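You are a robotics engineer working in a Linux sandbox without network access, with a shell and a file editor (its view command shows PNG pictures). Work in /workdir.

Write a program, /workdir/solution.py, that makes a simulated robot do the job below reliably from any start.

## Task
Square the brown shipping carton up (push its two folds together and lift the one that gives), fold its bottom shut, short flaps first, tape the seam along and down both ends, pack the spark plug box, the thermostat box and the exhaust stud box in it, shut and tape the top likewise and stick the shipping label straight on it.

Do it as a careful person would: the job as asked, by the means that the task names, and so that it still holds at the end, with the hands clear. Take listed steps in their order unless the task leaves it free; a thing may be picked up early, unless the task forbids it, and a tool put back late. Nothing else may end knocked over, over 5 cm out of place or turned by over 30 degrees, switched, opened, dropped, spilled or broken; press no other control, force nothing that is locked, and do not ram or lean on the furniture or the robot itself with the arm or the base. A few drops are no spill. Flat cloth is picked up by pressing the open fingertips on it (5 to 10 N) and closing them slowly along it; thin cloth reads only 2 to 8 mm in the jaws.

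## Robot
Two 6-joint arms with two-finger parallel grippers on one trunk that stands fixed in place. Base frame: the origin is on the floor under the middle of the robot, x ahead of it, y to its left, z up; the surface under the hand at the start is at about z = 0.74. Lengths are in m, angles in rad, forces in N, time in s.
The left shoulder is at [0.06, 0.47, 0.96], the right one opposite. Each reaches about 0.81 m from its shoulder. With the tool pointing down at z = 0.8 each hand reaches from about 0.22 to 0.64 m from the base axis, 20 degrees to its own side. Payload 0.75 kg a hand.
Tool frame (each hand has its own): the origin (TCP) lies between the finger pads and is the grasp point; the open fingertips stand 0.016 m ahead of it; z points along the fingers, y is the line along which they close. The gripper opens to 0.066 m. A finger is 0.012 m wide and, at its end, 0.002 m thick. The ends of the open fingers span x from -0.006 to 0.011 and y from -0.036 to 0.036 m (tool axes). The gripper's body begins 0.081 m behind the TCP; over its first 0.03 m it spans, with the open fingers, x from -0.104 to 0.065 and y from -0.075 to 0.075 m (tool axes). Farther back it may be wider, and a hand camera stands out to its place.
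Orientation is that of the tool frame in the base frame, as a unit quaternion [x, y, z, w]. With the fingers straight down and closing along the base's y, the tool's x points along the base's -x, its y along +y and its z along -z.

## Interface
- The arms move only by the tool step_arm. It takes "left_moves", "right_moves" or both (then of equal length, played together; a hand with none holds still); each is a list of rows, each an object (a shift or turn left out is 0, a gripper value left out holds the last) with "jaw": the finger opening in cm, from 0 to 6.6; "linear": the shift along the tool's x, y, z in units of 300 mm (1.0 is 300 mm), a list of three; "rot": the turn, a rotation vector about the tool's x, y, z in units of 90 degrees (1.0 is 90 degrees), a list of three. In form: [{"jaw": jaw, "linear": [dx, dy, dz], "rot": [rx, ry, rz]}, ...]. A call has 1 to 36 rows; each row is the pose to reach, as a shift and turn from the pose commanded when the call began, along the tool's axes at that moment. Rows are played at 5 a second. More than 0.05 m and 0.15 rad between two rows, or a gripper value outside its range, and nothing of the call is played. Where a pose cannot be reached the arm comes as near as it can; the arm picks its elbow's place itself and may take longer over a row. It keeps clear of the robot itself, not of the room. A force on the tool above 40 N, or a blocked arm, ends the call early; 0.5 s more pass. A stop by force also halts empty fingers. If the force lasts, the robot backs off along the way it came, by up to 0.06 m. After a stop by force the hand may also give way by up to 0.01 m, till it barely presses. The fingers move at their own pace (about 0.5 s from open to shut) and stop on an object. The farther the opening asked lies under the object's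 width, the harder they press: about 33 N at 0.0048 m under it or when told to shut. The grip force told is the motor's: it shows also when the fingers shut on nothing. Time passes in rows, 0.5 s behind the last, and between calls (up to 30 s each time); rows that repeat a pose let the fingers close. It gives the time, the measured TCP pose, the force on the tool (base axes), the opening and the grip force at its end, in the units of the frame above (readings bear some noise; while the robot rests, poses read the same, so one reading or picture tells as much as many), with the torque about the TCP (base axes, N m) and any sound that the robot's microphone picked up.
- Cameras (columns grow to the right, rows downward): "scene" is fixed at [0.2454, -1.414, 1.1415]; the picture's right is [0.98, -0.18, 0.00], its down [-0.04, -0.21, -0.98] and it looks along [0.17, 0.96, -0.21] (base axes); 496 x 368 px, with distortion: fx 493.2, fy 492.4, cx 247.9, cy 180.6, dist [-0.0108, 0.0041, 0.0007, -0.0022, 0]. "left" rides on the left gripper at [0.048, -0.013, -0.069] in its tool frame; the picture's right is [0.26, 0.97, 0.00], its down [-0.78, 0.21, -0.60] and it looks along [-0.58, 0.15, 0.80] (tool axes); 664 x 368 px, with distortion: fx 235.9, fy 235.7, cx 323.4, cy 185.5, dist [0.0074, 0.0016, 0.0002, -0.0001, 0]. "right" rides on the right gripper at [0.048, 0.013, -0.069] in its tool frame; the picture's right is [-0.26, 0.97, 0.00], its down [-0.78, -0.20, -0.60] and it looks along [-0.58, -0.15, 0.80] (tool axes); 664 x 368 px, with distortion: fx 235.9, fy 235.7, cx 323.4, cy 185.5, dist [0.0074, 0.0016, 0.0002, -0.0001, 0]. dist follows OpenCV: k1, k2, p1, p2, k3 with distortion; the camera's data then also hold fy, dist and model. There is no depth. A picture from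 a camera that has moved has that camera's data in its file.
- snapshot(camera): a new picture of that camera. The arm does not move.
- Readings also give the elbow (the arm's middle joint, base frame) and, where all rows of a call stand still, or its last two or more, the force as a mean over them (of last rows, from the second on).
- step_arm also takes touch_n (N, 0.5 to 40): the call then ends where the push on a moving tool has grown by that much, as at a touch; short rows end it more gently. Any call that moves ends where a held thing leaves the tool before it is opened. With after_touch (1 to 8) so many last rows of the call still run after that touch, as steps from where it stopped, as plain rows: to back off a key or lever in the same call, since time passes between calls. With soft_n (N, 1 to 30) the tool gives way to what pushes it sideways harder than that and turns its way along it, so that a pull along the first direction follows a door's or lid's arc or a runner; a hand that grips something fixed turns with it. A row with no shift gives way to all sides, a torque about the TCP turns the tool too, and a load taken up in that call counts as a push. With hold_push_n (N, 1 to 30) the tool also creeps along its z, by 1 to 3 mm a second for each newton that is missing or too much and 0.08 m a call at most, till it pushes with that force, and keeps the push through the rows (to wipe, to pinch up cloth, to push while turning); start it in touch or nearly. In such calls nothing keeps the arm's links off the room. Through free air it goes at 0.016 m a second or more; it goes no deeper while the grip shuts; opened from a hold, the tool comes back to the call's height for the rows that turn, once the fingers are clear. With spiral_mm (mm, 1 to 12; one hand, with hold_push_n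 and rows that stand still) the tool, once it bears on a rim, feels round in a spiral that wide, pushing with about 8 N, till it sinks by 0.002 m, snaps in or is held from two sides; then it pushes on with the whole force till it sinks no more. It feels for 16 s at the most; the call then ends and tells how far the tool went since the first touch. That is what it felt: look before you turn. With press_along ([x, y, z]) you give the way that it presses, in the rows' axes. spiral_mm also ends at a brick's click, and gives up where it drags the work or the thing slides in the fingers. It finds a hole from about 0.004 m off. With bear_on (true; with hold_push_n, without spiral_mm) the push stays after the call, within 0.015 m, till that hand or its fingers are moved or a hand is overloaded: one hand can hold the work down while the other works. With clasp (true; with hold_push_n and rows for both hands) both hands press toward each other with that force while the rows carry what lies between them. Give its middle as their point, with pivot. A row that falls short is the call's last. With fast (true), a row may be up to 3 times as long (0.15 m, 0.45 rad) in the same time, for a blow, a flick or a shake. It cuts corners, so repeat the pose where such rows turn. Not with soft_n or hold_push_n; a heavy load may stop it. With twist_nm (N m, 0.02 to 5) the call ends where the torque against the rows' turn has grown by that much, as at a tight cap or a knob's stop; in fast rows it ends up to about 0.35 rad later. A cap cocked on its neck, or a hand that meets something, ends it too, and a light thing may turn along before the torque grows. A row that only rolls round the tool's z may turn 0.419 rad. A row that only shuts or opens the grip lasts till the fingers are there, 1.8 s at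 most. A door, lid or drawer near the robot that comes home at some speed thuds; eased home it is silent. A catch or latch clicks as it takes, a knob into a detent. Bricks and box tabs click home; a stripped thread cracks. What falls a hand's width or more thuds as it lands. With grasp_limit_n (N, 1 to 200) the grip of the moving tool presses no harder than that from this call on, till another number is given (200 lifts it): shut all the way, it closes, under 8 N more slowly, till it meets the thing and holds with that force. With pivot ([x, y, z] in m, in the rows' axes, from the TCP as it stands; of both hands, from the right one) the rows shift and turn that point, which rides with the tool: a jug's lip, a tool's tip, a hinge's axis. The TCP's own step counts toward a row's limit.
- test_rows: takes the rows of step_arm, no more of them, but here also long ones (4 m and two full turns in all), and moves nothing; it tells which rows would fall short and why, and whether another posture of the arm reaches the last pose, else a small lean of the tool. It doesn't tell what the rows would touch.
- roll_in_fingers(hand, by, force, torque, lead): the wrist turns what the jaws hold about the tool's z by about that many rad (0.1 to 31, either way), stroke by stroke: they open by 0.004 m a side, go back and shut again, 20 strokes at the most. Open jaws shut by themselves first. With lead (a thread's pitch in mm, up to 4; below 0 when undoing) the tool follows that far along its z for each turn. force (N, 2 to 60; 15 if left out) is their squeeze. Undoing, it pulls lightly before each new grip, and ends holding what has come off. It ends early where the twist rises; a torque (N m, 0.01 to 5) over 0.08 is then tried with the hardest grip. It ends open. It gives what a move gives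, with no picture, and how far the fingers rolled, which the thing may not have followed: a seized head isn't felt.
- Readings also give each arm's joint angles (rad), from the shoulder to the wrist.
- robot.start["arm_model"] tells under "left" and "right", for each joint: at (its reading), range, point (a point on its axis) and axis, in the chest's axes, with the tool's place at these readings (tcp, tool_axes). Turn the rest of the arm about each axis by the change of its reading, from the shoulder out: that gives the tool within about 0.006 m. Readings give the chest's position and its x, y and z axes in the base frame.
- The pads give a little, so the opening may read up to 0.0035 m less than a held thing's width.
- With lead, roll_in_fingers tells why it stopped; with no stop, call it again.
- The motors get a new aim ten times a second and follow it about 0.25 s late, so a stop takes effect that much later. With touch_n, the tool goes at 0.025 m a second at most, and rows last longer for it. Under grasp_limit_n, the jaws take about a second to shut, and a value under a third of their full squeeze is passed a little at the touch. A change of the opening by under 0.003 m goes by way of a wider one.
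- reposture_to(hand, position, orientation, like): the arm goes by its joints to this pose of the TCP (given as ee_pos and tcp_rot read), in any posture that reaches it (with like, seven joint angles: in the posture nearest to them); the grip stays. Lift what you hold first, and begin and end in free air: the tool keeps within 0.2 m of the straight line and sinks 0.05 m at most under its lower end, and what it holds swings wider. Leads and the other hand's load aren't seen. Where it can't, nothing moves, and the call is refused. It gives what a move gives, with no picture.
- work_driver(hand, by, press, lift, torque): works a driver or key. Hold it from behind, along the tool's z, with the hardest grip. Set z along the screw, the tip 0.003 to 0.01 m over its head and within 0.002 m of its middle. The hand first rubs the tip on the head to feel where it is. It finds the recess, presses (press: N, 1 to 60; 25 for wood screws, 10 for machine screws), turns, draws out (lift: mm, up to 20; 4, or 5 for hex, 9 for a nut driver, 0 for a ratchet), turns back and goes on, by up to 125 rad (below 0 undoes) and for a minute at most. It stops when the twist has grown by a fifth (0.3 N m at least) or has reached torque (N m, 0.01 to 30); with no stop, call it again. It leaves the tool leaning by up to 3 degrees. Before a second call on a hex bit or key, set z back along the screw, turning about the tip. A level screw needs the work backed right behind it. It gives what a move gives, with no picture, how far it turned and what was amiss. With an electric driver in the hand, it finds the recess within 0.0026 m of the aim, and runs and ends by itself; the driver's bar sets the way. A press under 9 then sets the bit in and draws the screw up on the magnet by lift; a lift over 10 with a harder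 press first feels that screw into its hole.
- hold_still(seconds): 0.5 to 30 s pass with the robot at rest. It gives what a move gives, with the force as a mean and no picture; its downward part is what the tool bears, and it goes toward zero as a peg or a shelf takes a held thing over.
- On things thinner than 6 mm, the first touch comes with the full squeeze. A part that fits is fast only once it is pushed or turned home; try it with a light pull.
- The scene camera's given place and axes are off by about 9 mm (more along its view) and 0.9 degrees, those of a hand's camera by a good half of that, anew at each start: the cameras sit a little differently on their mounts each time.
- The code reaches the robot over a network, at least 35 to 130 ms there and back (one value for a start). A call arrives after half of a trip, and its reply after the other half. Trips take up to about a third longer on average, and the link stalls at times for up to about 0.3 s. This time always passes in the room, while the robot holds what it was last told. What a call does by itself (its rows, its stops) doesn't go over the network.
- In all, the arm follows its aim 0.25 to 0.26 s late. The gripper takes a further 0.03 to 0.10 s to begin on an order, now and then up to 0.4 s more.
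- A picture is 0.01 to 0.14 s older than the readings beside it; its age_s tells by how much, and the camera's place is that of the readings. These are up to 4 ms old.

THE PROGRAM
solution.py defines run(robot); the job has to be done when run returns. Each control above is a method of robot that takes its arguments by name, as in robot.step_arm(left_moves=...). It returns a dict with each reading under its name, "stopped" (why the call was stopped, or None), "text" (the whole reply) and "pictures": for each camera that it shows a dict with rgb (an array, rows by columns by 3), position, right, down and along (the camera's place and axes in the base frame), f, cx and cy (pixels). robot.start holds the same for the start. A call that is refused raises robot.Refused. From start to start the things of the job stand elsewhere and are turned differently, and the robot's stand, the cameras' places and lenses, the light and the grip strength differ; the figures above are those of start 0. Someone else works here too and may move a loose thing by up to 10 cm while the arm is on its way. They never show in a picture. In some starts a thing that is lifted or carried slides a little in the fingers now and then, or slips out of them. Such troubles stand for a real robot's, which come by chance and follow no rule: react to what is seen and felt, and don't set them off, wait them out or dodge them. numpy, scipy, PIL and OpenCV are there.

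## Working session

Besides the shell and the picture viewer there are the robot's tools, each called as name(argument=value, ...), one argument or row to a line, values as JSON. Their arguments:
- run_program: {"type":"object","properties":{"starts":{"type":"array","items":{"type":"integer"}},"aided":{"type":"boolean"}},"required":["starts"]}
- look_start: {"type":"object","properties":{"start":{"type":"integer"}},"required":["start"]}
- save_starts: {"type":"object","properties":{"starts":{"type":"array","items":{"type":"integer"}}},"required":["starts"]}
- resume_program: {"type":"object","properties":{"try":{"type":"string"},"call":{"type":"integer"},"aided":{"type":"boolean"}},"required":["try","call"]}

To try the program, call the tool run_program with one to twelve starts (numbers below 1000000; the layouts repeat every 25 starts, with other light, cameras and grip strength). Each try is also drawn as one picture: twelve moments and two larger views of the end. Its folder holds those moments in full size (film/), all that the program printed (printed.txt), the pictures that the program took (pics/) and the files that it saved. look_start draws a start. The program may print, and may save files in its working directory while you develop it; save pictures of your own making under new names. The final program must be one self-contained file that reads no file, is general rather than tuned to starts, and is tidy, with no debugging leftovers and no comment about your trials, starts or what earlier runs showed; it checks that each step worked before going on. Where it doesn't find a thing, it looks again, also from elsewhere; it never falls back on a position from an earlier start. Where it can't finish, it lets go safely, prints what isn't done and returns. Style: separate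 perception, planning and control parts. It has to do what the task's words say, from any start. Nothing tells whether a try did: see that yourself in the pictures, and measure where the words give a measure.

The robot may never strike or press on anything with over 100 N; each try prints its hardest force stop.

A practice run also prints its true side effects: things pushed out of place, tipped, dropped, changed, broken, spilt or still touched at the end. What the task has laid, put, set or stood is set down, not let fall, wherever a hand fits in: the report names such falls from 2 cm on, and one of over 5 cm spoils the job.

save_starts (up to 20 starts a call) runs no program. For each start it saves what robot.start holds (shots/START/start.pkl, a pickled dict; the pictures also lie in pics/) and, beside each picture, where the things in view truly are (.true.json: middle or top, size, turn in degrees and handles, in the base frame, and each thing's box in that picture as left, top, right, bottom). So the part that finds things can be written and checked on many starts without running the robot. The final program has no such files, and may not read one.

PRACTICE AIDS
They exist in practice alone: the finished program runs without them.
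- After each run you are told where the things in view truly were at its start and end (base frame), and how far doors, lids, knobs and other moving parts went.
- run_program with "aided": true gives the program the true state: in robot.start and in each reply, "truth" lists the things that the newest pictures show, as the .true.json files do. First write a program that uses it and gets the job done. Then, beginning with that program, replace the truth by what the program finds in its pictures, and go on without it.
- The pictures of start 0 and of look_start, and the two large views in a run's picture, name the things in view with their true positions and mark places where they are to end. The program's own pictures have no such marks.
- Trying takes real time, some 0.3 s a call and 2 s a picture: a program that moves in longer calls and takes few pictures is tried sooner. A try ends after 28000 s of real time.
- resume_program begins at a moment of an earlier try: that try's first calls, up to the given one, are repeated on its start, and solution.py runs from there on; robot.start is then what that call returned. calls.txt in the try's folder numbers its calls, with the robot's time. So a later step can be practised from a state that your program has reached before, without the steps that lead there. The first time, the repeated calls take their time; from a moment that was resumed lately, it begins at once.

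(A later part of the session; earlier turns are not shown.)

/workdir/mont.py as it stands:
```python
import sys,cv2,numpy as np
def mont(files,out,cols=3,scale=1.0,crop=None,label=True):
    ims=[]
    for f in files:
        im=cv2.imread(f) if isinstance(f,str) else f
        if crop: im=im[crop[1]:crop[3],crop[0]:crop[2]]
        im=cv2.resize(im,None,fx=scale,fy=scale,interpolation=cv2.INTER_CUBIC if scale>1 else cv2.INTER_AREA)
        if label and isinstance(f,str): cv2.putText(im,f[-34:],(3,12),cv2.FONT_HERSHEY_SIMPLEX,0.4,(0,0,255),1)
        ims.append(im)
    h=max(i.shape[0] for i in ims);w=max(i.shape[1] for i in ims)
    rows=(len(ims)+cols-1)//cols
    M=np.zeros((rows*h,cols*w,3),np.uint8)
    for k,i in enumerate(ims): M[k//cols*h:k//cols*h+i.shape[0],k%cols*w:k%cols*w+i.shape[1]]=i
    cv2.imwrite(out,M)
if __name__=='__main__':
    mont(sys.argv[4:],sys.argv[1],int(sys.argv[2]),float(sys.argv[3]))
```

```bash
cd /workdir; cat src/e_things.py; cat dev/lib.py dev/truth.py dev/exp.py
```

```text
# =============================================================================
# Perception: things by their silhouettes
# =============================================================================

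GOODS = {"spark plug box": ("yellow", vec(0.048, 0.092, 0.04)), "thermostat box": ("green", vec(0.056, 0.07, 0.04)),
         "exhaust stud box": ("blue", vec(0.045, 0.075, 0.03))}
# The feeder's frame lies under its middle, with x pointing away from the label's free end.
FEEDER = Block(Pose((0.004, 0, 0.036)), (0.11, 0.12, 0.072))
LABEL = Block(Pose((-0.033, 0, 0.075)), (0.1, 0.064, 0.0002))
# The tape gun's frame lies in its roller, with x from the handle to the roller and z along the roll's axle.
GUN_HEIGHT = 0.029
GUN_RED = [Block(Pose((-0.2265, 0.0345, 0)), (0.133, 0.021, 0.033)).edges, cylinder(-0.1045, 0.0625, 0.038, 0.025)]
GUN_TAPE = [cylinder(-0.1045, 0.0625, 0.0525, -0.024, 0.024),
            Block(Pose((-0.03, 0.026, 0), rot_z(-55 * DEG)), (0.075, 0.001, 0.048)).edges]
GUN = Spheres([(0, 0, z, 0.015) for z in (-0.015, 0.015)], [(-0.03, 0.012, z, 0.022) for z in (-0.01, 0.01)],
              np.insert(cylinder(-0.1045, 0.0625, 0.026, 0)[::4], 3, 0.034, axis=1),
              [(x, 0.035, 0, 0.021) for x in np.arange(-0.28, -0.15, 0.028)])


class Silhouette:
    """A thing's patch in one picture. A model, a list of convex sets of points, fits where it covers the patch's
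    rim and shows nowhere on bare ground."""

    def __init__(self, view, mask, ground):
        self.view, self.camera = view, view.pose
        ground = ground | grown(ground, 9) & grown(mask, 9)
        self.astray = cv2.distanceTransform((ground & ~mask).astype(np.uint8), cv2.DIST_L2, 5).astype(float)
        rim = np.vstack(cv2.findContours(mask.astype(np.uint8), cv2.RETR_EXTERNAL, cv2.CHAIN_APPROX_NONE)[0])[:, 0]
        self.rim = rim[::max(2, len(rim) // 250)].astype(float)
        self.free = np.mean(view.shows(self.rim) & (sample(grown(view.robot_mask, 5), self.rim) == 0))

    def middle(self, height):
        return self.view.on_plane(self.rim, (TABLE + height) * EZ).mean(0)

    def misfit(self, parts):
        pixels = self.view.project(np.vstack(parts), self.camera)
        uncovered = np.inf
        for part in np.split(pixels, np.cumsum([len(part) for part in parts[:-1]], dtype=int)):
            hull = part[cv2.convexHull(part.astype(np.float32), returnPoints=False)[:, 0]]
            normals = np.diff(hull, axis=0, append=hull[:1]) @ [[0, -1], [1, 0]]
            normals /= np.hypot(*normals.T)[:, None] + 1e-9
            uncovered = np.minimum(uncovered, (self.rim @ normals.T - (hull * normals).sum(1)).max(1))
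        inside = np.clip(pixels, 0, self.view.size - 1)
        astray = map_coordinates(self.astray, inside.T[::-1], order=1) - np.abs(pixels - inside).sum(1)
        return np.maximum(np.concatenate([uncovered + 0.5, astray]), 0)


def fit_model(misfit, starts, spread, scales=(12, 4, 1.5)):
    """The parameters that fit best from any of the starts, and the share of points that are left far off."""
    fits = [(robust_fit(misfit, start, start, spread, scales[0]), start) for start in np.array(starts, float)]
    x, start = min(fits, key=lambda fit: np.log1p(misfit(fit[0]) ** 2 / 4).sum())
    for scale in scales[1:]:
        x = robust_fit(misfit, x, start, spread, scale)
    return x, np.mean(misfit(x) > 3.5)


def all_misfits(silhouettes, parts):
    return np.concatenate([silhouette.misfit(parts) for silhouette in silhouettes])


def convex(mask):
    hull = cv2.convexHull(cv2.findNonZero(mask.astype(np.uint8)))
    return cv2.fillConvexPoly(np.zeros(mask.shape, np.uint8), hull, 1) > 0


def patch(view, mask, table, height, span, least):
    """The largest piece of a mask over the table, with the pieces within span of it; None if that is small."""
    count, labels, stats, middles = cv2.connectedComponentsWithStats(mask.astype(np.uint8))
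    if count < 2:
        return None
    places = view.on_plane(middles[1:], (TABLE + height) * EZ)
    depth = view.pose.local(places)[:, 2]
    area = stats[1:, cv2.CC_STAT_AREA] * (depth / view.focal[0]) ** 2
    area *= (depth > 0) & (depth < 0.7) & (table.distance(places - height * EZ) < 0.02)
    near = (np.linalg.norm(places - places[area.argmax()], axis=1) < span) & (area > 0.03 * area.max())
    return np.isin(labels, 1 + np.flatnonzero(near)) if area[near].sum() > least else None


def convex_silhouettes(views, mask_of, table, height, span, least):
    """The best few silhouettes of a convex thing that agree on where it is, and that place."""
    masks = [(view, patch(view, mask_of(view), table, height, span, least)) for view in views]
    found = [Silhouette(view, convex(mask), view.table_mask) for view, mask in masks if mask is not None]
    found = [silhouette for silhouette in found if silhouette.free > 0.45]
    if not found:
        return [], None
    places = np.array([silhouette.middle(height) for silhouette in found])
    worth = np.array([s.free ** 4 / np.linalg.norm(s.camera.p - place) for s, place in zip(found, places)])
    agree = np.linalg.norm(places[:, None] - places, axis=2) < 0.05
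    anchor = (agree @ worth + worth).argmax()
    return [found[i] for i in np.argsort(-worth) if agree[anchor, i]][:4], places[anchor, :2]


def find_table(views):
    """The table's top as a flat Block; its edges are where the brightness drops."""
    top = TopView(0, cell=0.005, y=(-1.05, 0.8))
    light = top.votes(views, lambda view: view.light)
    x, y = top.points[:, 0, 0], top.points[0, :, 1]

    def edge(places, profile, allowed):
        return places[allowed][np.convolve(profile, [1, 1, 1, 0, -1, -1, -1], "same")[allowed].argmax()]
    front = edge(x, np.median(light[:, np.abs(y + 0.2) < 0.5], 1), x < 0.4)
    along = np.median(light[(x > front) & (x < 0.75)], 0)
    right, left = edge(y, along, (y > -1) & (y < -0.6)), edge(y, -along, (y > 0.15) & (y < 0.75))
    return Block(on_table(front + 0.33, (left + right) / 2, 0), (0.66, left - right, 0))


def find_goods(name, views, table, floor=0.0):
    """One of the small boxes as a Block, on whichever face it lies, or None."""
    colour, size = GOODS[name]
    silhouettes, middle = convex_silhouettes(views, lambda view: view.mask(colour), table, floor + 0.025, size[1], 0.0006)
    if not silhouettes:
        return None
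    for lying in (size, size[[2, 1, 0]], size[[2, 0, 1]]):
        def block(place):
            return Block(on_table(*place, floor + lying[2] / 2), lying)
        place, off = fit_model(lambda place: all_misfits(silhouettes, [block(place).edges]),
                               [(*middle, yaw) for yaw in np.arange(4) * 45 * DEG], vec(0.03, 0.03, 1), (5, 1.5))
        if off < 0.08:
            return block(place)
    return None


def find_feeder(views, table):
    """The label feeder's pose, or None."""
    silhouettes, middle = convex_silhouettes(views, lambda view: (view.dark_patches[0] > 0) & ~view.robot_mask,
                                             table, 0.045, 0.12, 0.004)
    if not silhouettes:
        return None
    place, off = fit_model(lambda place: all_misfits(silhouettes, [on_table(*place)(FEEDER.edges)]),
                           [(*middle, yaw) for yaw in vec(-30, 0, 30) * DEG], vec(0.03, 0.03, 0.5), (5, 1.5))
    return on_table(*place) if off < 0.15 else None


def find_leaflet(views, table):
    """The sloping leaflet at the back of the table as a Block, found by its white lower margin; or None."""
    top = TopView(0.005, cell=0.006, x=(table.pose.p[0], table.pose.p[0] + 0.22), y=(-0.75, 0.1))
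    place, fit = top.best(top.votes(views, lambda view: view.white_mask),
                          lambda x, y: framed(x - 0.015, y, 0.015, 0.21, 0.03) * (x < 0.03), 0.25, np.arange(-30, 31, 3) * DEG)
    slope = Block(Pose(R=rot_y(30 * DEG)) @ Pose((0.03, 0, 0.15)), (0.07, 0.44, 0.32))
    return slope.at(on_table(*place)) if fit > 0.15 else None


def gun_misfit(views, table):
    """A function that gives the misfit of a pose of the tape gun, and the middle of its red parts; or Nones."""
    pairs = []
    for view in views:
        red = patch(view, opened(view.mask("red"), 3), table, 0.045, 0.3, 0.001)
        if red is not None:
            labels = cv2.connectedComponents(closed(red | view.mask("tape"), 7).astype(np.uint8))[1]
            pairs.append([Silhouette(view, mask, view.pale_mask) for mask in (red, np.isin(labels, labels[red]))])
    if not pairs:
        return None, None

    def misfit(pose):
        red, tape = [pose(part) for part in GUN_RED], [pose(part) for part in GUN_TAPE]
        return np.concatenate([np.append(reds.misfit(red), whole.misfit(red + tape)) for reds, whole in pairs])
    return misfit, pairs[0][0].middle(0.045)


def find_gun(views, table):
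    """The pose of the tape gun where it lies on the table, or None."""
    misfit, middle = gun_misfit(views, table)
    if not misfit:
        return None

    def pose(place):
        return on_table(*place, GUN_HEIGHT) @ Pose((0.17, -0.045, 0))
    place, off = fit_model(lambda place: misfit(pose(place)), [(*middle[:2], yaw) for yaw in np.arange(-2, 4)],
                           vec(0.05, 0.05, 1))
    return pose(place) if off < 0.15 else None


def track_gun(views, expected):
    """The pose of the tape gun in the hand, or None. It may have slid and turned between the pads."""
    misfit, _ = gun_misfit(views, Block(Pose(), (9, 9, 9)))
    if not misfit:
        return None
    pads = Pose((-0.18, 0.035, 0))

    def pose(e):
        return expected @ pads @ Pose(e[:3], rot(e[3:])) @ pads.inverse()
    e, off = fit_model(lambda e: misfit(pose(e)), [np.zeros(6)], vec(0.01, 0.001, 0.003, 0.004, 0.05, 0.004))
    return pose(e) if off < 0.3 else None


def carton_silhouettes(views, guess, gun):
    silhouettes = []
    for view in views:
        mask = view.mask("card") | view.mask("tape")
        for part in GUN_TAPE if gun else ():
            mask &= ~grown(view.covered(gun(part)), 9)
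        labels = cv2.connectedComponents(opened(closed(mask, 5), 5).astype(np.uint8))[1]
        expected = view.covered(np.vstack([panel.edges for panel in guess.panels()]))
        overlap = np.bincount(labels[expected], minlength=2)[1:]
        if overlap.max() > 1500:
            mask = np.isin(labels, 1 + np.flatnonzero(overlap > 0.15 * overlap.max()))
            silhouettes.append(Silhouette(view, binary_fill_holes(mask), view.pale_mask))
    return silhouettes


def fit_carton(silhouettes, guess, looseness):
    """The carton with its place, skew and free flaps fitted, and the share of points that are left far off."""
    free = (guess.flaps < 75 * DEG) & [[True], [not guess.upright]]

    def carton(e):
        flaps = guess.flaps.copy()
        flaps[free] += e[4:]
        fitted = Carton(Pose(guess.pose.p + (*e[:2], 0), rot_z(e[2]) @ guess.pose.R), guess.skew + e[3], flaps)
        return fitted if guess.upright else fitted.resting()
    spread = vec(*vec(0.01, 0.01, 0.05) * looseness, 0.05 if (guess.flaps < 75 * DEG).all() else 0.01, *[0.05] * free.sum())
    e, off = fit_model(lambda e: all_misfits(silhouettes, [panel.edges for panel in carton(e).panels()]),
                       [0 * spread], spread, (25 * looseness, 10, 4, 1.5))
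    return carton(e), off


def track_carton(views, guesses, gun):
    """The carton as fitted from the best of some guesses, or None if it is like none of them."""
    silhouettes, fits = carton_silhouettes(views, guesses[0], gun), [(None, 0.25)]
    for looseness, guess in product((1, 5), guesses) if silhouettes else ():
        fits.append(fit_carton(silhouettes, guess, looseness))
        if fits[-1][1] < 0.1:
            break
    return min(fits, key=lambda fit: fit[1])[0]


def flap_angle(views, carton, k):
    """The folding angle of an upper flap, by where its free edges show best."""
    angles, others = np.arange(0, 131, 2) * DEG, carton.panels()
    del others[4 + k]
    half = (WIDTH if k % 2 else LENGTH) / 2 - SLOT
    points, tangents = edge_points([[(-half, -BOARD, FLAP), (half, -BOARD, FLAP)]], 0.005)
    scores = np.zeros(len(angles))
    for view, (i, angle) in product(views, enumerate(angles)):
        flap = carton.flap(k, 0, angle)
        pixels, normals = view.normals(flap(points), tangents @ flap.R.T)
        seen = view.shows(pixels) & (sample(view.robot_mask, pixels) == 0)
        seen &= ~np.any([panel.hides(view.pose.p, flap(points)) for panel in others], 0)
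        step = np.abs(sample(view.log, pixels + 2 * normals) - sample(view.log, pixels - 2 * normals)).max(1)
        scores[i] += np.minimum(step, 0.3) @ seen
    return angles[scores.argmax()]


def tape_shows(views, carton, points):
    """For points on the shut carton: 1 where tape is seen, -1 where bare card is, 0 where neither."""
    body, votes = Block(carton.pose, (LENGTH, WIDTH, 2 * LONG_CREASE)), 0
    for view in views:
        shown = sample(1.0 * view.mask("tape") - view.mask("card"), view.project(points))
        votes = votes + shown * ~body.hides(view.pose.p, points)
    return np.sign(np.round(votes))


def measure_tape(views, carton):
    """The share of the seam that is taped on both sides, and how far down the tape runs at each end."""
    seam = [(x, y, 0) for x in np.arange(-0.1, 0.101, 0.005) for y in (-0.008, 0.008)]
    shown = tape_shows(views, carton, carton.top(seam))
    depths, tails = np.arange(0.006, 0.075, 0.002), []
    for x in (LENGTH / 2 + BOARD, -LENGTH / 2 - BOARD):
        run = np.cumsum(tape_shows(views, carton, carton.top([(x, 0, -depth) for depth in depths])))
        tails.append(depths[run.argmax()] if run.max() > 0 else 0.0)
    return (shown > 0).sum() / max(10, np.abs(shown).sum()), tails


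def find_label(views, expected):
    """The pose of the label where it lies flat near the expected pose, or None."""
    silhouettes = []
    for view in views:
        ground = view.mask("card") | view.mask("tape") | (view.dark_patches[0] > 0) & ~view.robot_mask
        near = view.covered(Block(expected, LABEL.size + (0.03, 0.024, 0)).edges)
        mask = opened(closed(view.white_mask & (view.light > 0.8), 5), 5) & near
        if mask.sum() > 0.2 * near.sum() > 100:
            silhouettes.append(Silhouette(view, convex(mask), ground))
    if not silhouettes:
        return None

    def pose(e):
        return expected @ Pose((*e[:2], 0), rot_z(e[2]))
    e, off = fit_model(lambda e: all_misfits(silhouettes, [Block(pose(e), LABEL.size).edges]), [np.zeros(3)],
                       vec(0.01, 0.01, 0.1), (4, 1.5))
    return pose(e) if off < 0.35 else None
import pickle,glob,sys,os,time
sys.path.insert(0,'/workdir')
from mont import mont
exec(compile(''.join(open(f).read() for f in sorted(glob.glob('/workdir/src/*.py'))),'/workdir/solution.py','exec'))
np.set_printoptions(precision=4,suppress=True,linewidth=220)
def note(*a):print(*a)
START=pickle.load(open('/workdir/shots/0/start.pkl','rb'))
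CH={h:Chain(h,START) for h in('left','right')};LC,RC=CH['left'],CH['right']
def rundir(d):return sorted(glob.glob(f'/workdir/runs/{d}*'))[0] if not os.path.isdir(f'/workdir/runs/{d}') else f'/workdir/runs/{d}'
def load(d):return pickle.load(open(rundir(d)+'/log.pkl','rb'))
def truth(r):return {x['name'].replace('brown shipping ','').replace('carton ',''):x for x in r.get('truth',[])}
class Fixed:
    white=None;name='scene'
    def __init__(s,p):
        U,_,V=np.linalg.svd(np.c_[p['right'],p['down'],p['along']]);s.P=Pose(p['position'],U@V);s.white=vec(0.03,-.15)
    def camera(s,r,e=None):return s.P
def views(d,scene=False):
    L=load(d);ch={h:Chain(h,START) for h in CH};o=[];T={}
    for h in ch:ch[h].errors=np.r_[L[-1]['errors'][h],0,0,0][:15];ch[h].white=L[-1]['white'][h]
    for e in L:
        T={**T,**{k:dict(x,n=e['n']) for k,x in truth(e['r']).items()}}
        for h,p in e['r']['pictures'].items():
            if h=='scene' and not scene:continue
            v=View(p,Fixed(p),None) if h=='scene' else View(p,ch[h],six(e['state'][h+'_joint angles']))
            v.n=e['n'];v.T=T;v.state=e['state'];v.raw=p['rgb'];v.chains=ch;o.append(v)
    return o
def img(v,s=1,g=.8):return cv2.resize((255*(v.raw[...,::-1]/255.)**g).astype(np.uint8),None,fx=s,fy=s,interpolation=cv2.INTER_CUBIC)
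def draw(im,v,P,col=(0,0,255),closed=True,pose=None):
    s=im.shape[1]/v.size[0];cv2.polylines(im,[np.round(np.clip((v.project(P,pose)+.5)*s-.5,-1e4,1e4)*16).astype(np.int32)],closed,col,1,cv2.LINE_AA,4)
def drawblock(im,v,b,col=(0,0,255)):
    c=b.corners
    for f in([0,1,3,2],[4,5,7,6],[0,1,5,4],[2,3,7,6]):draw(im,v,c[f],col)
exec(open('/workdir/dev/truth.py').read())
def feas(ch,poses):
    o=[]
    for b in(1,-1):
        Q=[ch.solve(p,b) for p in poses]
        if any(q is None for q in Q):o.append('%d: fail %s'%(b,''.join('x' if q is None else '.' for q in Q)));continue
        Q=np.array(Q);sp=[np.linalg.norm(ch.links(q)[1]-ch.shoulder) for q in Q]
        o.append('%d: span %.2f-%.2f '%(b,min(sp),max(sp))+' '.join('%d..%d'%(a,c) for a,c in zip(Q.min(0)[3:]/DEG,Q.max(0)[3:]/DEG))+' jump %d'%(np.abs(np.diff(Q,axis=0)).max()/DEG if len(Q)>1 else 0))
    return ' | '.join(o)
def steps(d):
    T={}
    for e in load(d):
        T={**T,**{k:dict(x,n=e['n']) for k,x in truth(e['r']).items()}};e['T']=T
        e['tool']={h:CH[h].tool(six(e['state'][h+'_joint angles'])+e['errors'][h][:6])+np.r_[e['errors'][h],0,0,0][12:15] for h in CH}
        yield e
def crop(v,P,half=.1,size=330,blocks=(),pts=()):
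    c=v.project(P);z=v.pose.local(P)[2];s=size/2/(half*v.focal[0]/z);M=np.float32([[s,0,size/2-s*c[0]],[0,s,size/2-s*c[1]]])
    im=cv2.warpAffine(img(v,1,.7),M,(size,size),flags=cv2.INTER_CUBIC)
    f=lambda X:np.round(np.clip(v.project(X)*s+M[:,2],-3e3,3e3)*16).astype(np.int32)
    for b in blocks:
        for k in([0,1,3,2],[4,5,7,6],[0,1,5,4],[2,3,7,6]):cv2.polylines(im,[f(b.corners[k])],True,(0,255,0),1,cv2.LINE_AA,4)
    for p in pts:cv2.polylines(im,[cv2.convexHull(f(p))],True,(255,0,0),1,cv2.LINE_AA,4)
    return im
def views43(s,true=False):
    V=views('043_start%d'%s);TR={(s,h):x for s,h,x,q in pickle.load(open('/tmp/cal2.pkl','rb'))}
    for c,e in zip(V[0].chains.values(),pickle.load(open('/tmp/cal3.pkl','rb'))[s]):c.errors=TR[s,c.name] if true else e
    return V
def perr(P,Q,per=2*np.pi):return None if P is None else '%d,%d,%.1f'%(*((P.p-Q.p)[:2]*1e3).round(),wrap(P.yaw-Q.yaw,per)/DEG)
def pmap(f,it):
    from multiprocessing import Pool
    cv2.setNumThreads(0);return Pool(2).map(f,it,1)
def true_feeder(T):t=T['label feeder'];return on_table(*t['centre'][:2],(t['yaw']+90)*DEG)
def table_gun(T):g=T['red tape gun'];return on_table(*g['centre'][:2],g['yaw']*DEG,.029)@Pose((.1425,-.053,0))
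import json
def start_truth(s):
    T={}
    for f in glob.glob('/workdir/shots/%d/pics/*.true.json'%s):
        j=json.load(open(f));j=j if isinstance(j,list) else next(v for v in j.values() if isinstance(v,list))
        T.update(truth({'truth':j}))
    return T
WN=['front','right','back','left']
def true_carton(T=None):
    T=T or SPY.T
    n=max(v.get('n',0) for k,v in T.items() if 'now' in v)
    w=max((T[k] for k in('right wall','left wall','back wall') if k in T),key=lambda v:v.get('n',0))
    sk=(180-w['now'] if 'back' in w['name'] else w['now'])*DEG
    fl=[[T.get(f'{s} {e} flap',{'now':0})['now']*DEG for s in WN] for e in('bottom','top')]
    K=Carton(Pose(),sk,fl);names=['carton','right wall','back wall','left wall']+[f'{s} {e} flap' for e in('bottom','top') for s in WN]
    A,B=[],[]
    for i,(nm,b) in enumerate(zip(names,K.panels())):
        if nm in T and T[nm].get('n',0)==n:
            A.append(b.pose.p);B.append(T[nm]['centre'])
            if i>3:A.append(K.flap(i%4,i//4-1).p);B.append(T[nm]['pivot'])
            elif i:A.append(K.wall(i)((-(WIDTH if i%2 else LENGTH)/2,0,0)));B.append(T[nm]['pivot'])
    A,B=np.array(A),np.array(B);U,_,V=np.linalg.svd((B-B.mean(0)).T@(A-A.mean(0)));R=U@np.diag([1,1,np.linalg.det(U@V)])@V
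    K.pose=Pose(B.mean(0)-R@A.mean(0),R);K.err=np.abs(K.pose(A)-B).max();return K
def upright(K):
    if K.pose.R[2,2]<-.7:K=Carton(K.pose@Pose(R=rot_x(np.pi)),np.pi-K.skew,K.flaps[::-1][:,[2,1,0,3]])
    return K
def true_box(name,T=None):
    t=(T or SPY.T)[name];return Block(Pose(t['centre'],rot_z(t['yaw']*DEG)),t['size'])
```

```bash
cd /workdir; cat src/c_view.py src/l_layout.py
```

```text
# =============================================================================
# Perception: pictures, colours and edges
# =============================================================================

# Log colour ratios (red/green, blue/green) beside the table's: hue, its tolerance, least and most strength.
COLOURS = {"card": (-52, 17, 0.17, 0.43), "tape": (-55, 16, 0.47, 1.6), "red": (-2, 16, 0.45, 2.0),
           "yellow": (-90, 16, 0.45, 2.5), "green": (-158, 22, 0.26, 2.0), "blue": (131, 11, 0.27, 2.0)}
NEUTRAL = vec(-0.04, 0.12)


def square(size):
    return np.ones((size, size), np.uint8)


def opened(mask, size):
    return cv2.morphologyEx(mask.astype(np.uint8), cv2.MORPH_OPEN, square(size)) > 0


def closed(mask, size):
    return cv2.morphologyEx(mask.astype(np.uint8), cv2.MORPH_CLOSE, square(size)) > 0


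def grown(mask, size):
    return cv2.dilate(mask.astype(np.uint8), square(size)) > 0


def sample(image, pixels):
    """Interpolated values at pixels (..., 2); 0 outside the picture."""
    grid = np.clip(pixels, -9, 9999).astype(np.float32).reshape(len(pixels), -1, 2)
    values = cv2.remap(np.asarray(image, np.float32), grid, None, cv2.INTER_LINEAR)
    return values.reshape(pixels.shape[:-1] + image.shape[2:])


class Camera:
    """A hand's camera as it took a picture: its lens, and the joint readings that place it."""

    def __init__(self, picture, chain, reading):
        self.chain, self.reading = chain, reading
        self.focal = vec(picture["f"], picture.get("fy", picture["f"]))
        self.centre = vec(picture["cx"], picture["cy"])
        self.dist = np.array(picture.get("dist", np.zeros(5)), float)
        self.size = vec(*picture["rgb"].shape[1::-1])

    @property
    def pose(self):
        return self.chain.camera(self.reading)

    def project(self, points, pose=None):
        X = (pose or self.pose).local(points)
        depth = np.maximum(X[..., 2], 1e-3)
        x, y = np.clip(X[..., 0] / depth, -30, 30), np.clip(X[..., 1] / depth, -30, 30)
        k1, k2, p1, p2, _ = self.dist
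        r = np.minimum(x * x + y * y, 4.0)
        gain = 1 + k1 * r + k2 * r * r + 2 * p1 * y + 2 * p2 * x
        return np.stack([x * gain + p2 * r, y * gain + p1 * r], -1) * self.focal + self.centre

    def rays(self, pixels):
        K = np.array([[self.focal[0], 0, self.centre[0]], [0, self.focal[1], self.centre[1]], [0, 0, 1]])
        flat = cv2.undistortPoints(np.array(pixels, float).reshape(-1, 1, 2), K, self.dist)[:, 0]
        return np.column_stack([flat, np.ones(len(flat))]) @ self.pose.R.T

    def on_plane(self, pixels, point, normal=EZ):
        rays, eye = self.rays(pixels), self.pose.p
        return eye + rays * ((point - eye) @ normal / (rays @ normal))[:, None]

    def shows(self, pixels, border=3):
        return ((pixels > border) & (pixels < self.size - 1 - border)).all(-1)

    def normals(self, points, tangents, pose=None):
        """Pixels of edge points and the unit normals to the right of the edges' run."""
        pixels = self.project(points, pose)
        run = self.project(points + 1e-3 * tangents, pose) - pixels
        run /= np.linalg.norm(run, axis=1, keepdims=True) + 1e-9
        return pixels, np.column_stack([run[:, 1], -run[:, 0]])


class View(Camera):
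    """A picture, with masks of what its colours show."""

    def __init__(self, picture, chain, reading):
        super().__init__(picture, chain, reading)
        self.camera = Camera(picture, chain, reading)
        self.rgb = cv2.GaussianBlur(picture["rgb"].astype(np.float32), (0, 0), 0.7)
        if chain.white is None:
            chain.white = self._table_colour()

    @property
    def log(self):
        return np.log(self.rgb + 6)

    def covered(self, points):
        """The mask of what a convex set of points covers."""
        mask, points = np.zeros(self.rgb.shape[:2], np.uint8), points[self.pose.local(points)[:, 2] > 0.01]
        if len(points):
            cv2.fillConvexPoly(mask, cv2.convexHull(np.round(self.project(points)).astype(np.int32)), 1)
        return mask > 0

    def _table_colour(self):
        """The colour ratios of the bright surface straight below the camera."""
        x, y = np.meshgrid(np.arange(0.3, 0.62, 0.005), self.pose.p[1] + np.arange(-0.35, 0.35, 0.005))
        pixels = self.project(np.stack([x, y, 0 * x + TABLE], -1))
        values = sample(self.log, pixels)[self.shows(pixels)]
        low, high = np.percentile(values[:, 1], [75, 95])
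        red, green, blue = values[(values[:, 1] >= low) & (values[:, 1] <= high)].T
        return vec(np.median(red - green), np.median(blue - green))

    @cached_property
    def chroma(self):
        log = self.log
        return cv2.GaussianBlur(log[..., ::2] - log[..., 1:2] - self.chain.white.astype(np.float32), (0, 0), 0.8)

    def mask(self, colour):
        hue, tolerance, least, most = COLOURS[colour]
        a, b = np.moveaxis(self.chroma, -1, 0)
        strength = np.hypot(a, b)
        return ((np.abs(wrap(np.arctan2(b, a) - hue * DEG)) < tolerance * DEG) & (strength > least)
                & (strength < most) & (self.rgb.max(2) > 45))

    @cached_property
    def light(self):
        return self.rgb.max(2) / np.percentile(self.rgb[..., 1], 90)

    def tinted(self, tint, within):
        return np.linalg.norm(cv2.GaussianBlur(self.chroma, (0, 0), 1.2) - tint, axis=2) < within

    @cached_property
    def table_mask(self):
        return self.tinted((0, 0), 0.06) & (self.light > 0.55)

    @cached_property
    def white_mask(self):
        return self.tinted(NEUTRAL, 0.065) & (self.light > 0.6)

    @cached_property
    def pale_mask(self):
        """Table, walls and paper: the ground against which things show."""
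        return self.tinted(NEUTRAL / 2, 0.15) & (self.light > 0.6)

    @cached_property
    def dark_patches(self):
        """Labels of the wide, dark and colourless patches, and those of them that reach the picture's border."""
        dark = self.tinted(1.3 * NEUTRAL, 0.21) & (self.light < 0.46) | (self.light < 0.15)
        labels = cv2.connectedComponents(opened(dark, 5).astype(np.uint8))[1]
        return labels, np.setdiff1d(np.concatenate([labels[0], labels[-1], labels[:, 0], labels[:, -1]]), 0)

    @cached_property
    def robot_mask(self):
        return grown(np.isin(*self.dark_patches), 7)


def edge_points(segments, spacing):
    """Points along segments, with the segments' directions."""
    points, tangents = [], []
    for a, b in np.array(segments, float):
        count = max(2, int(np.linalg.norm(b - a) / spacing))
        points.append(a + np.outer((np.arange(count) + 0.5) / count, b - a))
        tangents.append(np.tile(unit(b - a), (count, 1)))
    return np.vstack(points), np.vstack(tangents)


def find_steps(image, pixels, normals, reach):
    """Along each normal, the place within reach where the image rises most, and that rise."""
    spans = (2, 4) if reach < 8 else (4, 8, 12)
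    offsets = np.arange(-reach - 3, reach + 3.1, 0.25)
    profile = sample(image, pixels[:, None] + normals[:, None] * offsets[:, None])
    end = len(offsets) - 12
    rise = np.mean([profile[:, 12 + k:end + k] - profile[:, 12 - k:end - k] for k in spans], 0)
    best = (rise * (1 - 0.25 * np.abs(offsets[12:end]) / reach)).argmax(1)
    return pixels + normals * offsets[12 + best][:, None], rise[np.arange(len(best)), best]


def robust_fit(misfit, start, expected, spread, scale):
    """Parameters that minimise a misfit with outliers, each held near its expected value."""
    def residuals(x):
        e = misfit(x) / scale
        return np.concatenate([np.sign(e) * np.sqrt(np.log1p(e * e)) * 0.5, (x - expected) / spread])
    return least_squares(residuals, start, x_scale=spread, max_nfev=12).x


class TopView:
    """Pictures laid onto a level plane, as a map whose rows run along x and columns along y."""

    def __init__(self, height, cell=0.004, x=(0.1, 0.9), y=(-0.9, 0.7)):
        self.cell = cell
        gx, gy = np.meshgrid(np.arange(*x, cell), np.arange(*y, cell), indexing="ij")
        self.points = np.stack([gx, gy, 0 * gx + TABLE + height], -1)

    def votes(self, views, mask_of):
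        """+1 where the views that see a cell all show the mask there, -1 where none does, 0 unseen."""
        total, seen = 0.0, 0.0
        for view in views:
            pixels = view.project(self.points)
            clear = sample(~view.robot_mask, pixels)
            total = total + clear * (2 * sample(mask_of(view), pixels) - 1)
            seen = seen + clear
        return (total / np.maximum(seen, 1)).astype(np.float32)

    def best(self, votes, weight_of, radius, yaws):
        """The place where a pattern, given as a weight of its own x and y, fits best, and the fit (to 1)."""
        cells = int(radius / self.cell)
        dx, dy = np.mgrid[-cells:cells + 1, -cells:cells + 1] * self.cell
        found = []
        for yaw in yaws:
            c, s = np.cos(yaw), np.sin(yaw)
            pattern = weight_of(c * dx + s * dy, c * dy - s * dx).astype(np.float32)
            fit = cv2.filter2D(votes, -1, pattern / np.abs(pattern).sum(), borderType=cv2.BORDER_CONSTANT)
            at = np.unravel_index(fit.argmax(), fit.shape)
            found.append((float(fit[at]), *self.points[at][:2], yaw))
        fit, *place = max(found)
        return vec(*place), fit


def framed(x, y, half_x, half_y, rim):
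    """Weight 1 in a rectangle and -1 in a rim round it."""
    inner = (np.abs(x) < half_x) & (np.abs(y) < half_y)
    return 2.0 * inner - ((np.abs(x) < half_x + rim) & (np.abs(y) < half_y + rim))



# =============================================================================
# Planning: where on the table to work
# =============================================================================

def appraise(make, fixtures, at_least):
    """The least merit of the manoeuvres that a function yields, and those; it gives up below at_least."""
    merit, manoeuvres = 1.0, []
    try:
        for manoeuvre in make():
            manoeuvres.append(manoeuvre)
            merit = min(merit, manoeuvre.merit(fixtures, at_least))
            if merit <= at_least:
                break
    except Failure:
        merit = -np.inf
    return merit, manoeuvres


def choose(options, fixtures, what):
    """Of options, each a cost and a function that yields manoeuvres, the manoeuvres with the best merit less cost."""
    best, chosen = -2.5, None
    for cost, make in sorted(options, key=lambda option: option[0]):
        if 1 - cost > best:
            merit, manoeuvres = appraise(make, fixtures, best + cost)
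            if merit - cost > best:
                best, chosen = merit - cost, manoeuvres
    if not chosen:
        raise Failure(f"there is no room or reach for {what}")
    return chosen


def upright_carton(station, on_flaps):
    return Carton(station, flaps=[[0] * 4, [0 if on_flaps else np.pi / 2] * 4]).resting()


def stations(table, ideal, xs, ys, yaws):
    """Places for the carton on the table, each with a cost for being off the ideal and for a corner that overhangs."""
    for place in product(xs, ys, vec(*yaws) * DEG):
        overhang = table.distance(Block(on_table(*place), (LENGTH + 0.02, WIDTH + 0.02, 0)).corners).max()
        if overhang < 0.04:
            yield np.linalg.norm((place - ideal) * (4, 4, 1.2)) + 12 * overhang, on_table(*place)


def plan_taping_station(arms, table, fixtures):
    def work(station):
        for on_flaps in (False, True):
            carton = upright_carton(station, on_flaps).folded(np.pi / 2, np.pi / 2)
            taping = Taping(arms, carton)
            yield from (taping, taping.steadying, carrying(arms, carton, station))
    places = stations(table, vec(0.36, -0.17, -59 * DEG), np.arange(0.34, 0.45, 0.02), np.arange(-0.2, -0.13, 0.015), (-55, -59, -63, -68))
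    manoeuvres = choose([(cost, partial(work, station)) for cost, station in places], fixtures, "taping")
    return station_of(manoeuvres[0].cartons[0]), manoeuvres


def plan_folding_station(arms, table, fixtures, taping_station):
    def work(station):
        low, tall = upright_carton(station, False), upright_carton(station, True)
        yield LongFolding(arms, low.folded(np.pi / 2, Splaying.REST))
        yield Splaying(arms, low)
        yield ShortFolding(arms, low)
        yield ShortFolding(arms, Carton(tall.pose, SPRUNG_BACK))
        yield LongFolding(arms, tall.folded(np.pi / 2, 0))
        yield carrying(arms, low.folded(np.pi / 2, 0), taping_station)
        yield turning_over(arms, upright_carton(taping_station, True).folded(np.pi / 2, np.pi / 2), station)
    places = stations(table, vec(0.36, 0, -75 * DEG), np.arange(0.3, 0.45, 0.015), np.arange(-0.1, 0.05, 0.02), (-91, -83, -75, -67, -59))
    manoeuvres = choose([(cost, partial(work, station)) for cost, station in places], fixtures, "folding")
    return station_of(manoeuvres[0].carton), manoeuvres


def station_of(carton):
    return on_table(*carton.pose.p[:2], carton.pose.yaw)


def plan_standing(arms, fixtures, carton, station):
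    def work(arm, slant, camera_up):
        yield Standing(arm, carton, station, slant * DEG, camera_up)
    grips = ((30, False), (20, False), (10, False), (42, True), (30, True), (20, True))
    options = [(0.005 * abs(slant - 30), partial(work, arm, slant, up)) for arm in arms for slant, up in grips]
    return choose(options, fixtures, "standing the carton up")[0]


def erecting(arms, fixtures, flat, station):
    """The manoeuvres that take the carton from where it lies flat to its station."""
    yield Squaring(arms, flat)
    yield plan_standing(arms, fixtures, Squaring.result(flat), station)


def plan_squaring_station(arms, table, fixtures, station):
    places = stations(table, vec(0.37, -0.18, -90 * DEG), np.arange(0.35, 0.47, 0.02), (-0.22, -0.2, -0.18, -0.16), (-96, -90, -84, -76))
    manoeuvres = choose([(cost, partial(erecting, arms, fixtures, flat, station)) for cost, flat in places], fixtures, "squaring")
    return manoeuvres[0].flat, manoeuvres


def plan_sliding(arms, world, flat, goal):
    """A Shifting that takes the flat carton to the goal; where the hands cannot do that, a Sliding toward it."""
    def off(pose):
        return np.linalg.norm([*(pose.p - goal.p), 0.2 * wrap(pose.yaw - goal.yaw)])

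    def spare(pose):
        sheet = Block(pose, (2 * FLAT_HALF, 2 * (LONG_CREASE + FLAP), 0.002)).spheres
        return min(0.012, sheet.gaps(world.fixtures[len(ROBOT_STAND):]).min()) - world.table.distance(pose.p - 0.06 * EX)

    def ways():
        yield from (Shifting(arms, flat, goal, dips) for dips in product((70, 58), (90, 75, 105, 60)))
        shoves = [Shove(edge * np.pi / 2, aside, distance) for edge in range(4) for aside in (-1, -0.4, 0, 0.4, 1)
                  for distance in (0.025, 0.045, 0.07, 0.1)]
        for shove in sorted(shoves, key=lambda shove: off(flat @ shove.result)):
            if spare(flat @ shove.result) > spare(flat) - 0.002:
                yield from (Sliding(arm, flat, shove, dip * DEG, roll)
                            for dip in (75, 95, 60, 112, 130) for roll in (0, np.pi) for arm in arms)
    for way in ways():
        if way.merit(world.fixtures, 0.1) > 0.1:
            return way
    raise Failure("the flat carton cannot be brought within reach")


def slidings(arms, world, flat, goal):
    """The room that it takes to bring the flat carton to the goal, as manoeuvres."""
    for _ in range(4):
        way = plan_sliding(arms, world, flat, goal)
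        swept = Manoeuvre(way.ways, way.jaws)
        swept.cartons = [lying_carton(flat.toward(way.goal, share), 2 * DEG) for share in (0.5, 1)]
        yield swept
        flat = way.goal
        if flat is goal:
            break


def plan_labelling(arms, world, label):
    """A Peeling and the Labelling that follows from it."""
    carton = world.carton

    def work(peeling, *choice):
        yield peeling
        yield Labelling(peeling, arms[peeling.arm is arms[0]], carton, *choice)
    peelings = [Peeling(arm, label, askew * DEG, roll * np.pi / 2)
                for arm in arms for askew in (0, 12, -12, 25, -25, 38, -38) for roll in (1, -1)]
    peelings = [peeling for peeling in peelings if peeling.volume.gaps(carton.panels()).min() > 0.015]
    options = [(1.5 * abs(peeling.askew) + 0.01 * abs(dip - 60) + 0.05 * roll, partial(work, peeling, flap, turn, dip * DEG, roll))
               for peeling in peelings for flap in (1, -1) for turn in (0, np.pi) for dip in (60, 45, 80) for roll in (0, np.pi)]
    return choose(options, ROBOT_STAND, "labelling")


def parking_places(box, table, reserved, others):
    """Places for a box, clear of the reserved Spheres and of other things; those far from the work come first."""
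    places = []
    for x, y, yaw in product(np.arange(0.22, 0.62, 0.015), np.arange(-0.1, 0.52, 0.015), np.arange(0, 180, 30) * DEG):
        if table.distance(vec(x, y, TABLE)) > 0 or reserved.distance(vec(x, y, TABLE + 0.02)) < 0.03:
            continue
        place = standing((x, y, yaw), box.size)
        if table.distance(Block(on_table(x, y, yaw), (box.size + 0.02) * (1, 1, 0)).corners).max() < 1e-6:
            spare = reserved.gaps([place])[0]
            apart = min(min(other.distance(place.edges).min(), place.distance(other.edges).min()) for other in others)
            if spare > 0.015 and apart > 0.014:
                places.append((2 * min(spare, 0.04) + min(apart, 0.035) + 0.25 * y - 0.1 * x, place))
    return [place for _, place in sorted(places, key=lambda entry: -entry[0])]


def plan_parking(arms, name, world, reserved, carton):
    """A grasp and a place for a box that is in the way or cannot be packed from where it is, or None.
    Where the left hand cannot bring it straight to a good place, it is first brought within easy reach."""
    box, left = world.goods[name], arms[:1]
    obstacles = world.obstacles(box)
    others = [other for other in world.fixtures + list(world.goods.values()) if isinstance(other, Block) and other is not box]

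    def packable(goal):
        return plan_packing(left, goal, name, carton, others + [TABLE_TOP] + carton.panels())

    def handy(goal):
        return any(grasps(left, goal, obstacles, plain=True))
    panels = Spheres(*(panel.spheres.rows for panel in world.carton.panels()))
    for arm, keep_clear, suits in [(arms[0], reserved, packable)] + [(arm, panels, handy) for arm in arms if not handy(box)]:
        holds = list(islice(grasps([arm], box, obstacles), 4))
        for place in parking_places(box, world.table, keep_clear, others)[:600:2] if holds else ():
            for grasp, half_turn in product(holds, (0, np.pi)):
                goal = Block(place.pose @ Pose(R=rot_z(half_turn)), box.size)
                pose = goal.pose @ grasp.hold
                if room(arm, [pose + HOVER * EZ, pose], obstacles) > 0.007:
                    if suits(goal):
                        return grasp, goal
                    break
    return None


def plan_clearing(arms, world, manoeuvres, station):
    """The next box to move, as its name, grasp and new place, or None when all are well placed."""
    carton = upright_carton(station, False).folded(0, Splaying.REST)
    rows = np.vstack([manoeuvre.volume.rows for manoeuvre in manoeuvres])
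    reserved, misplaced = Spheres(rows[rows[:, 2] - rows[:, 3] < TABLE + 0.075]), []
    spare = {name: reserved.gaps([box])[0] for name, box in world.goods.items()}
    for name, box in world.goods.items():
        plan = spare[name] > 0.006 and plan_packing(arms[:1], box, name, carton, world.obstacles(box, carton))
        if plan:
            reserved = Spheres(reserved.rows, hand_spheres(JAW_OPEN).at(plan[0].pose).rows)
        else:
            misplaced.append(name)
    for name in sorted(misplaced, key=lambda name: np.linalg.norm(world.goods[name].pose.p - arms[0].chain.shoulder)):
        plan = plan_parking(arms, name, world, reserved, carton)
        if plan:
            return name, *plan
    if misplaced:
        raise Failure(f"there is no way to put the {misplaced[0]} aside")
    return None
```

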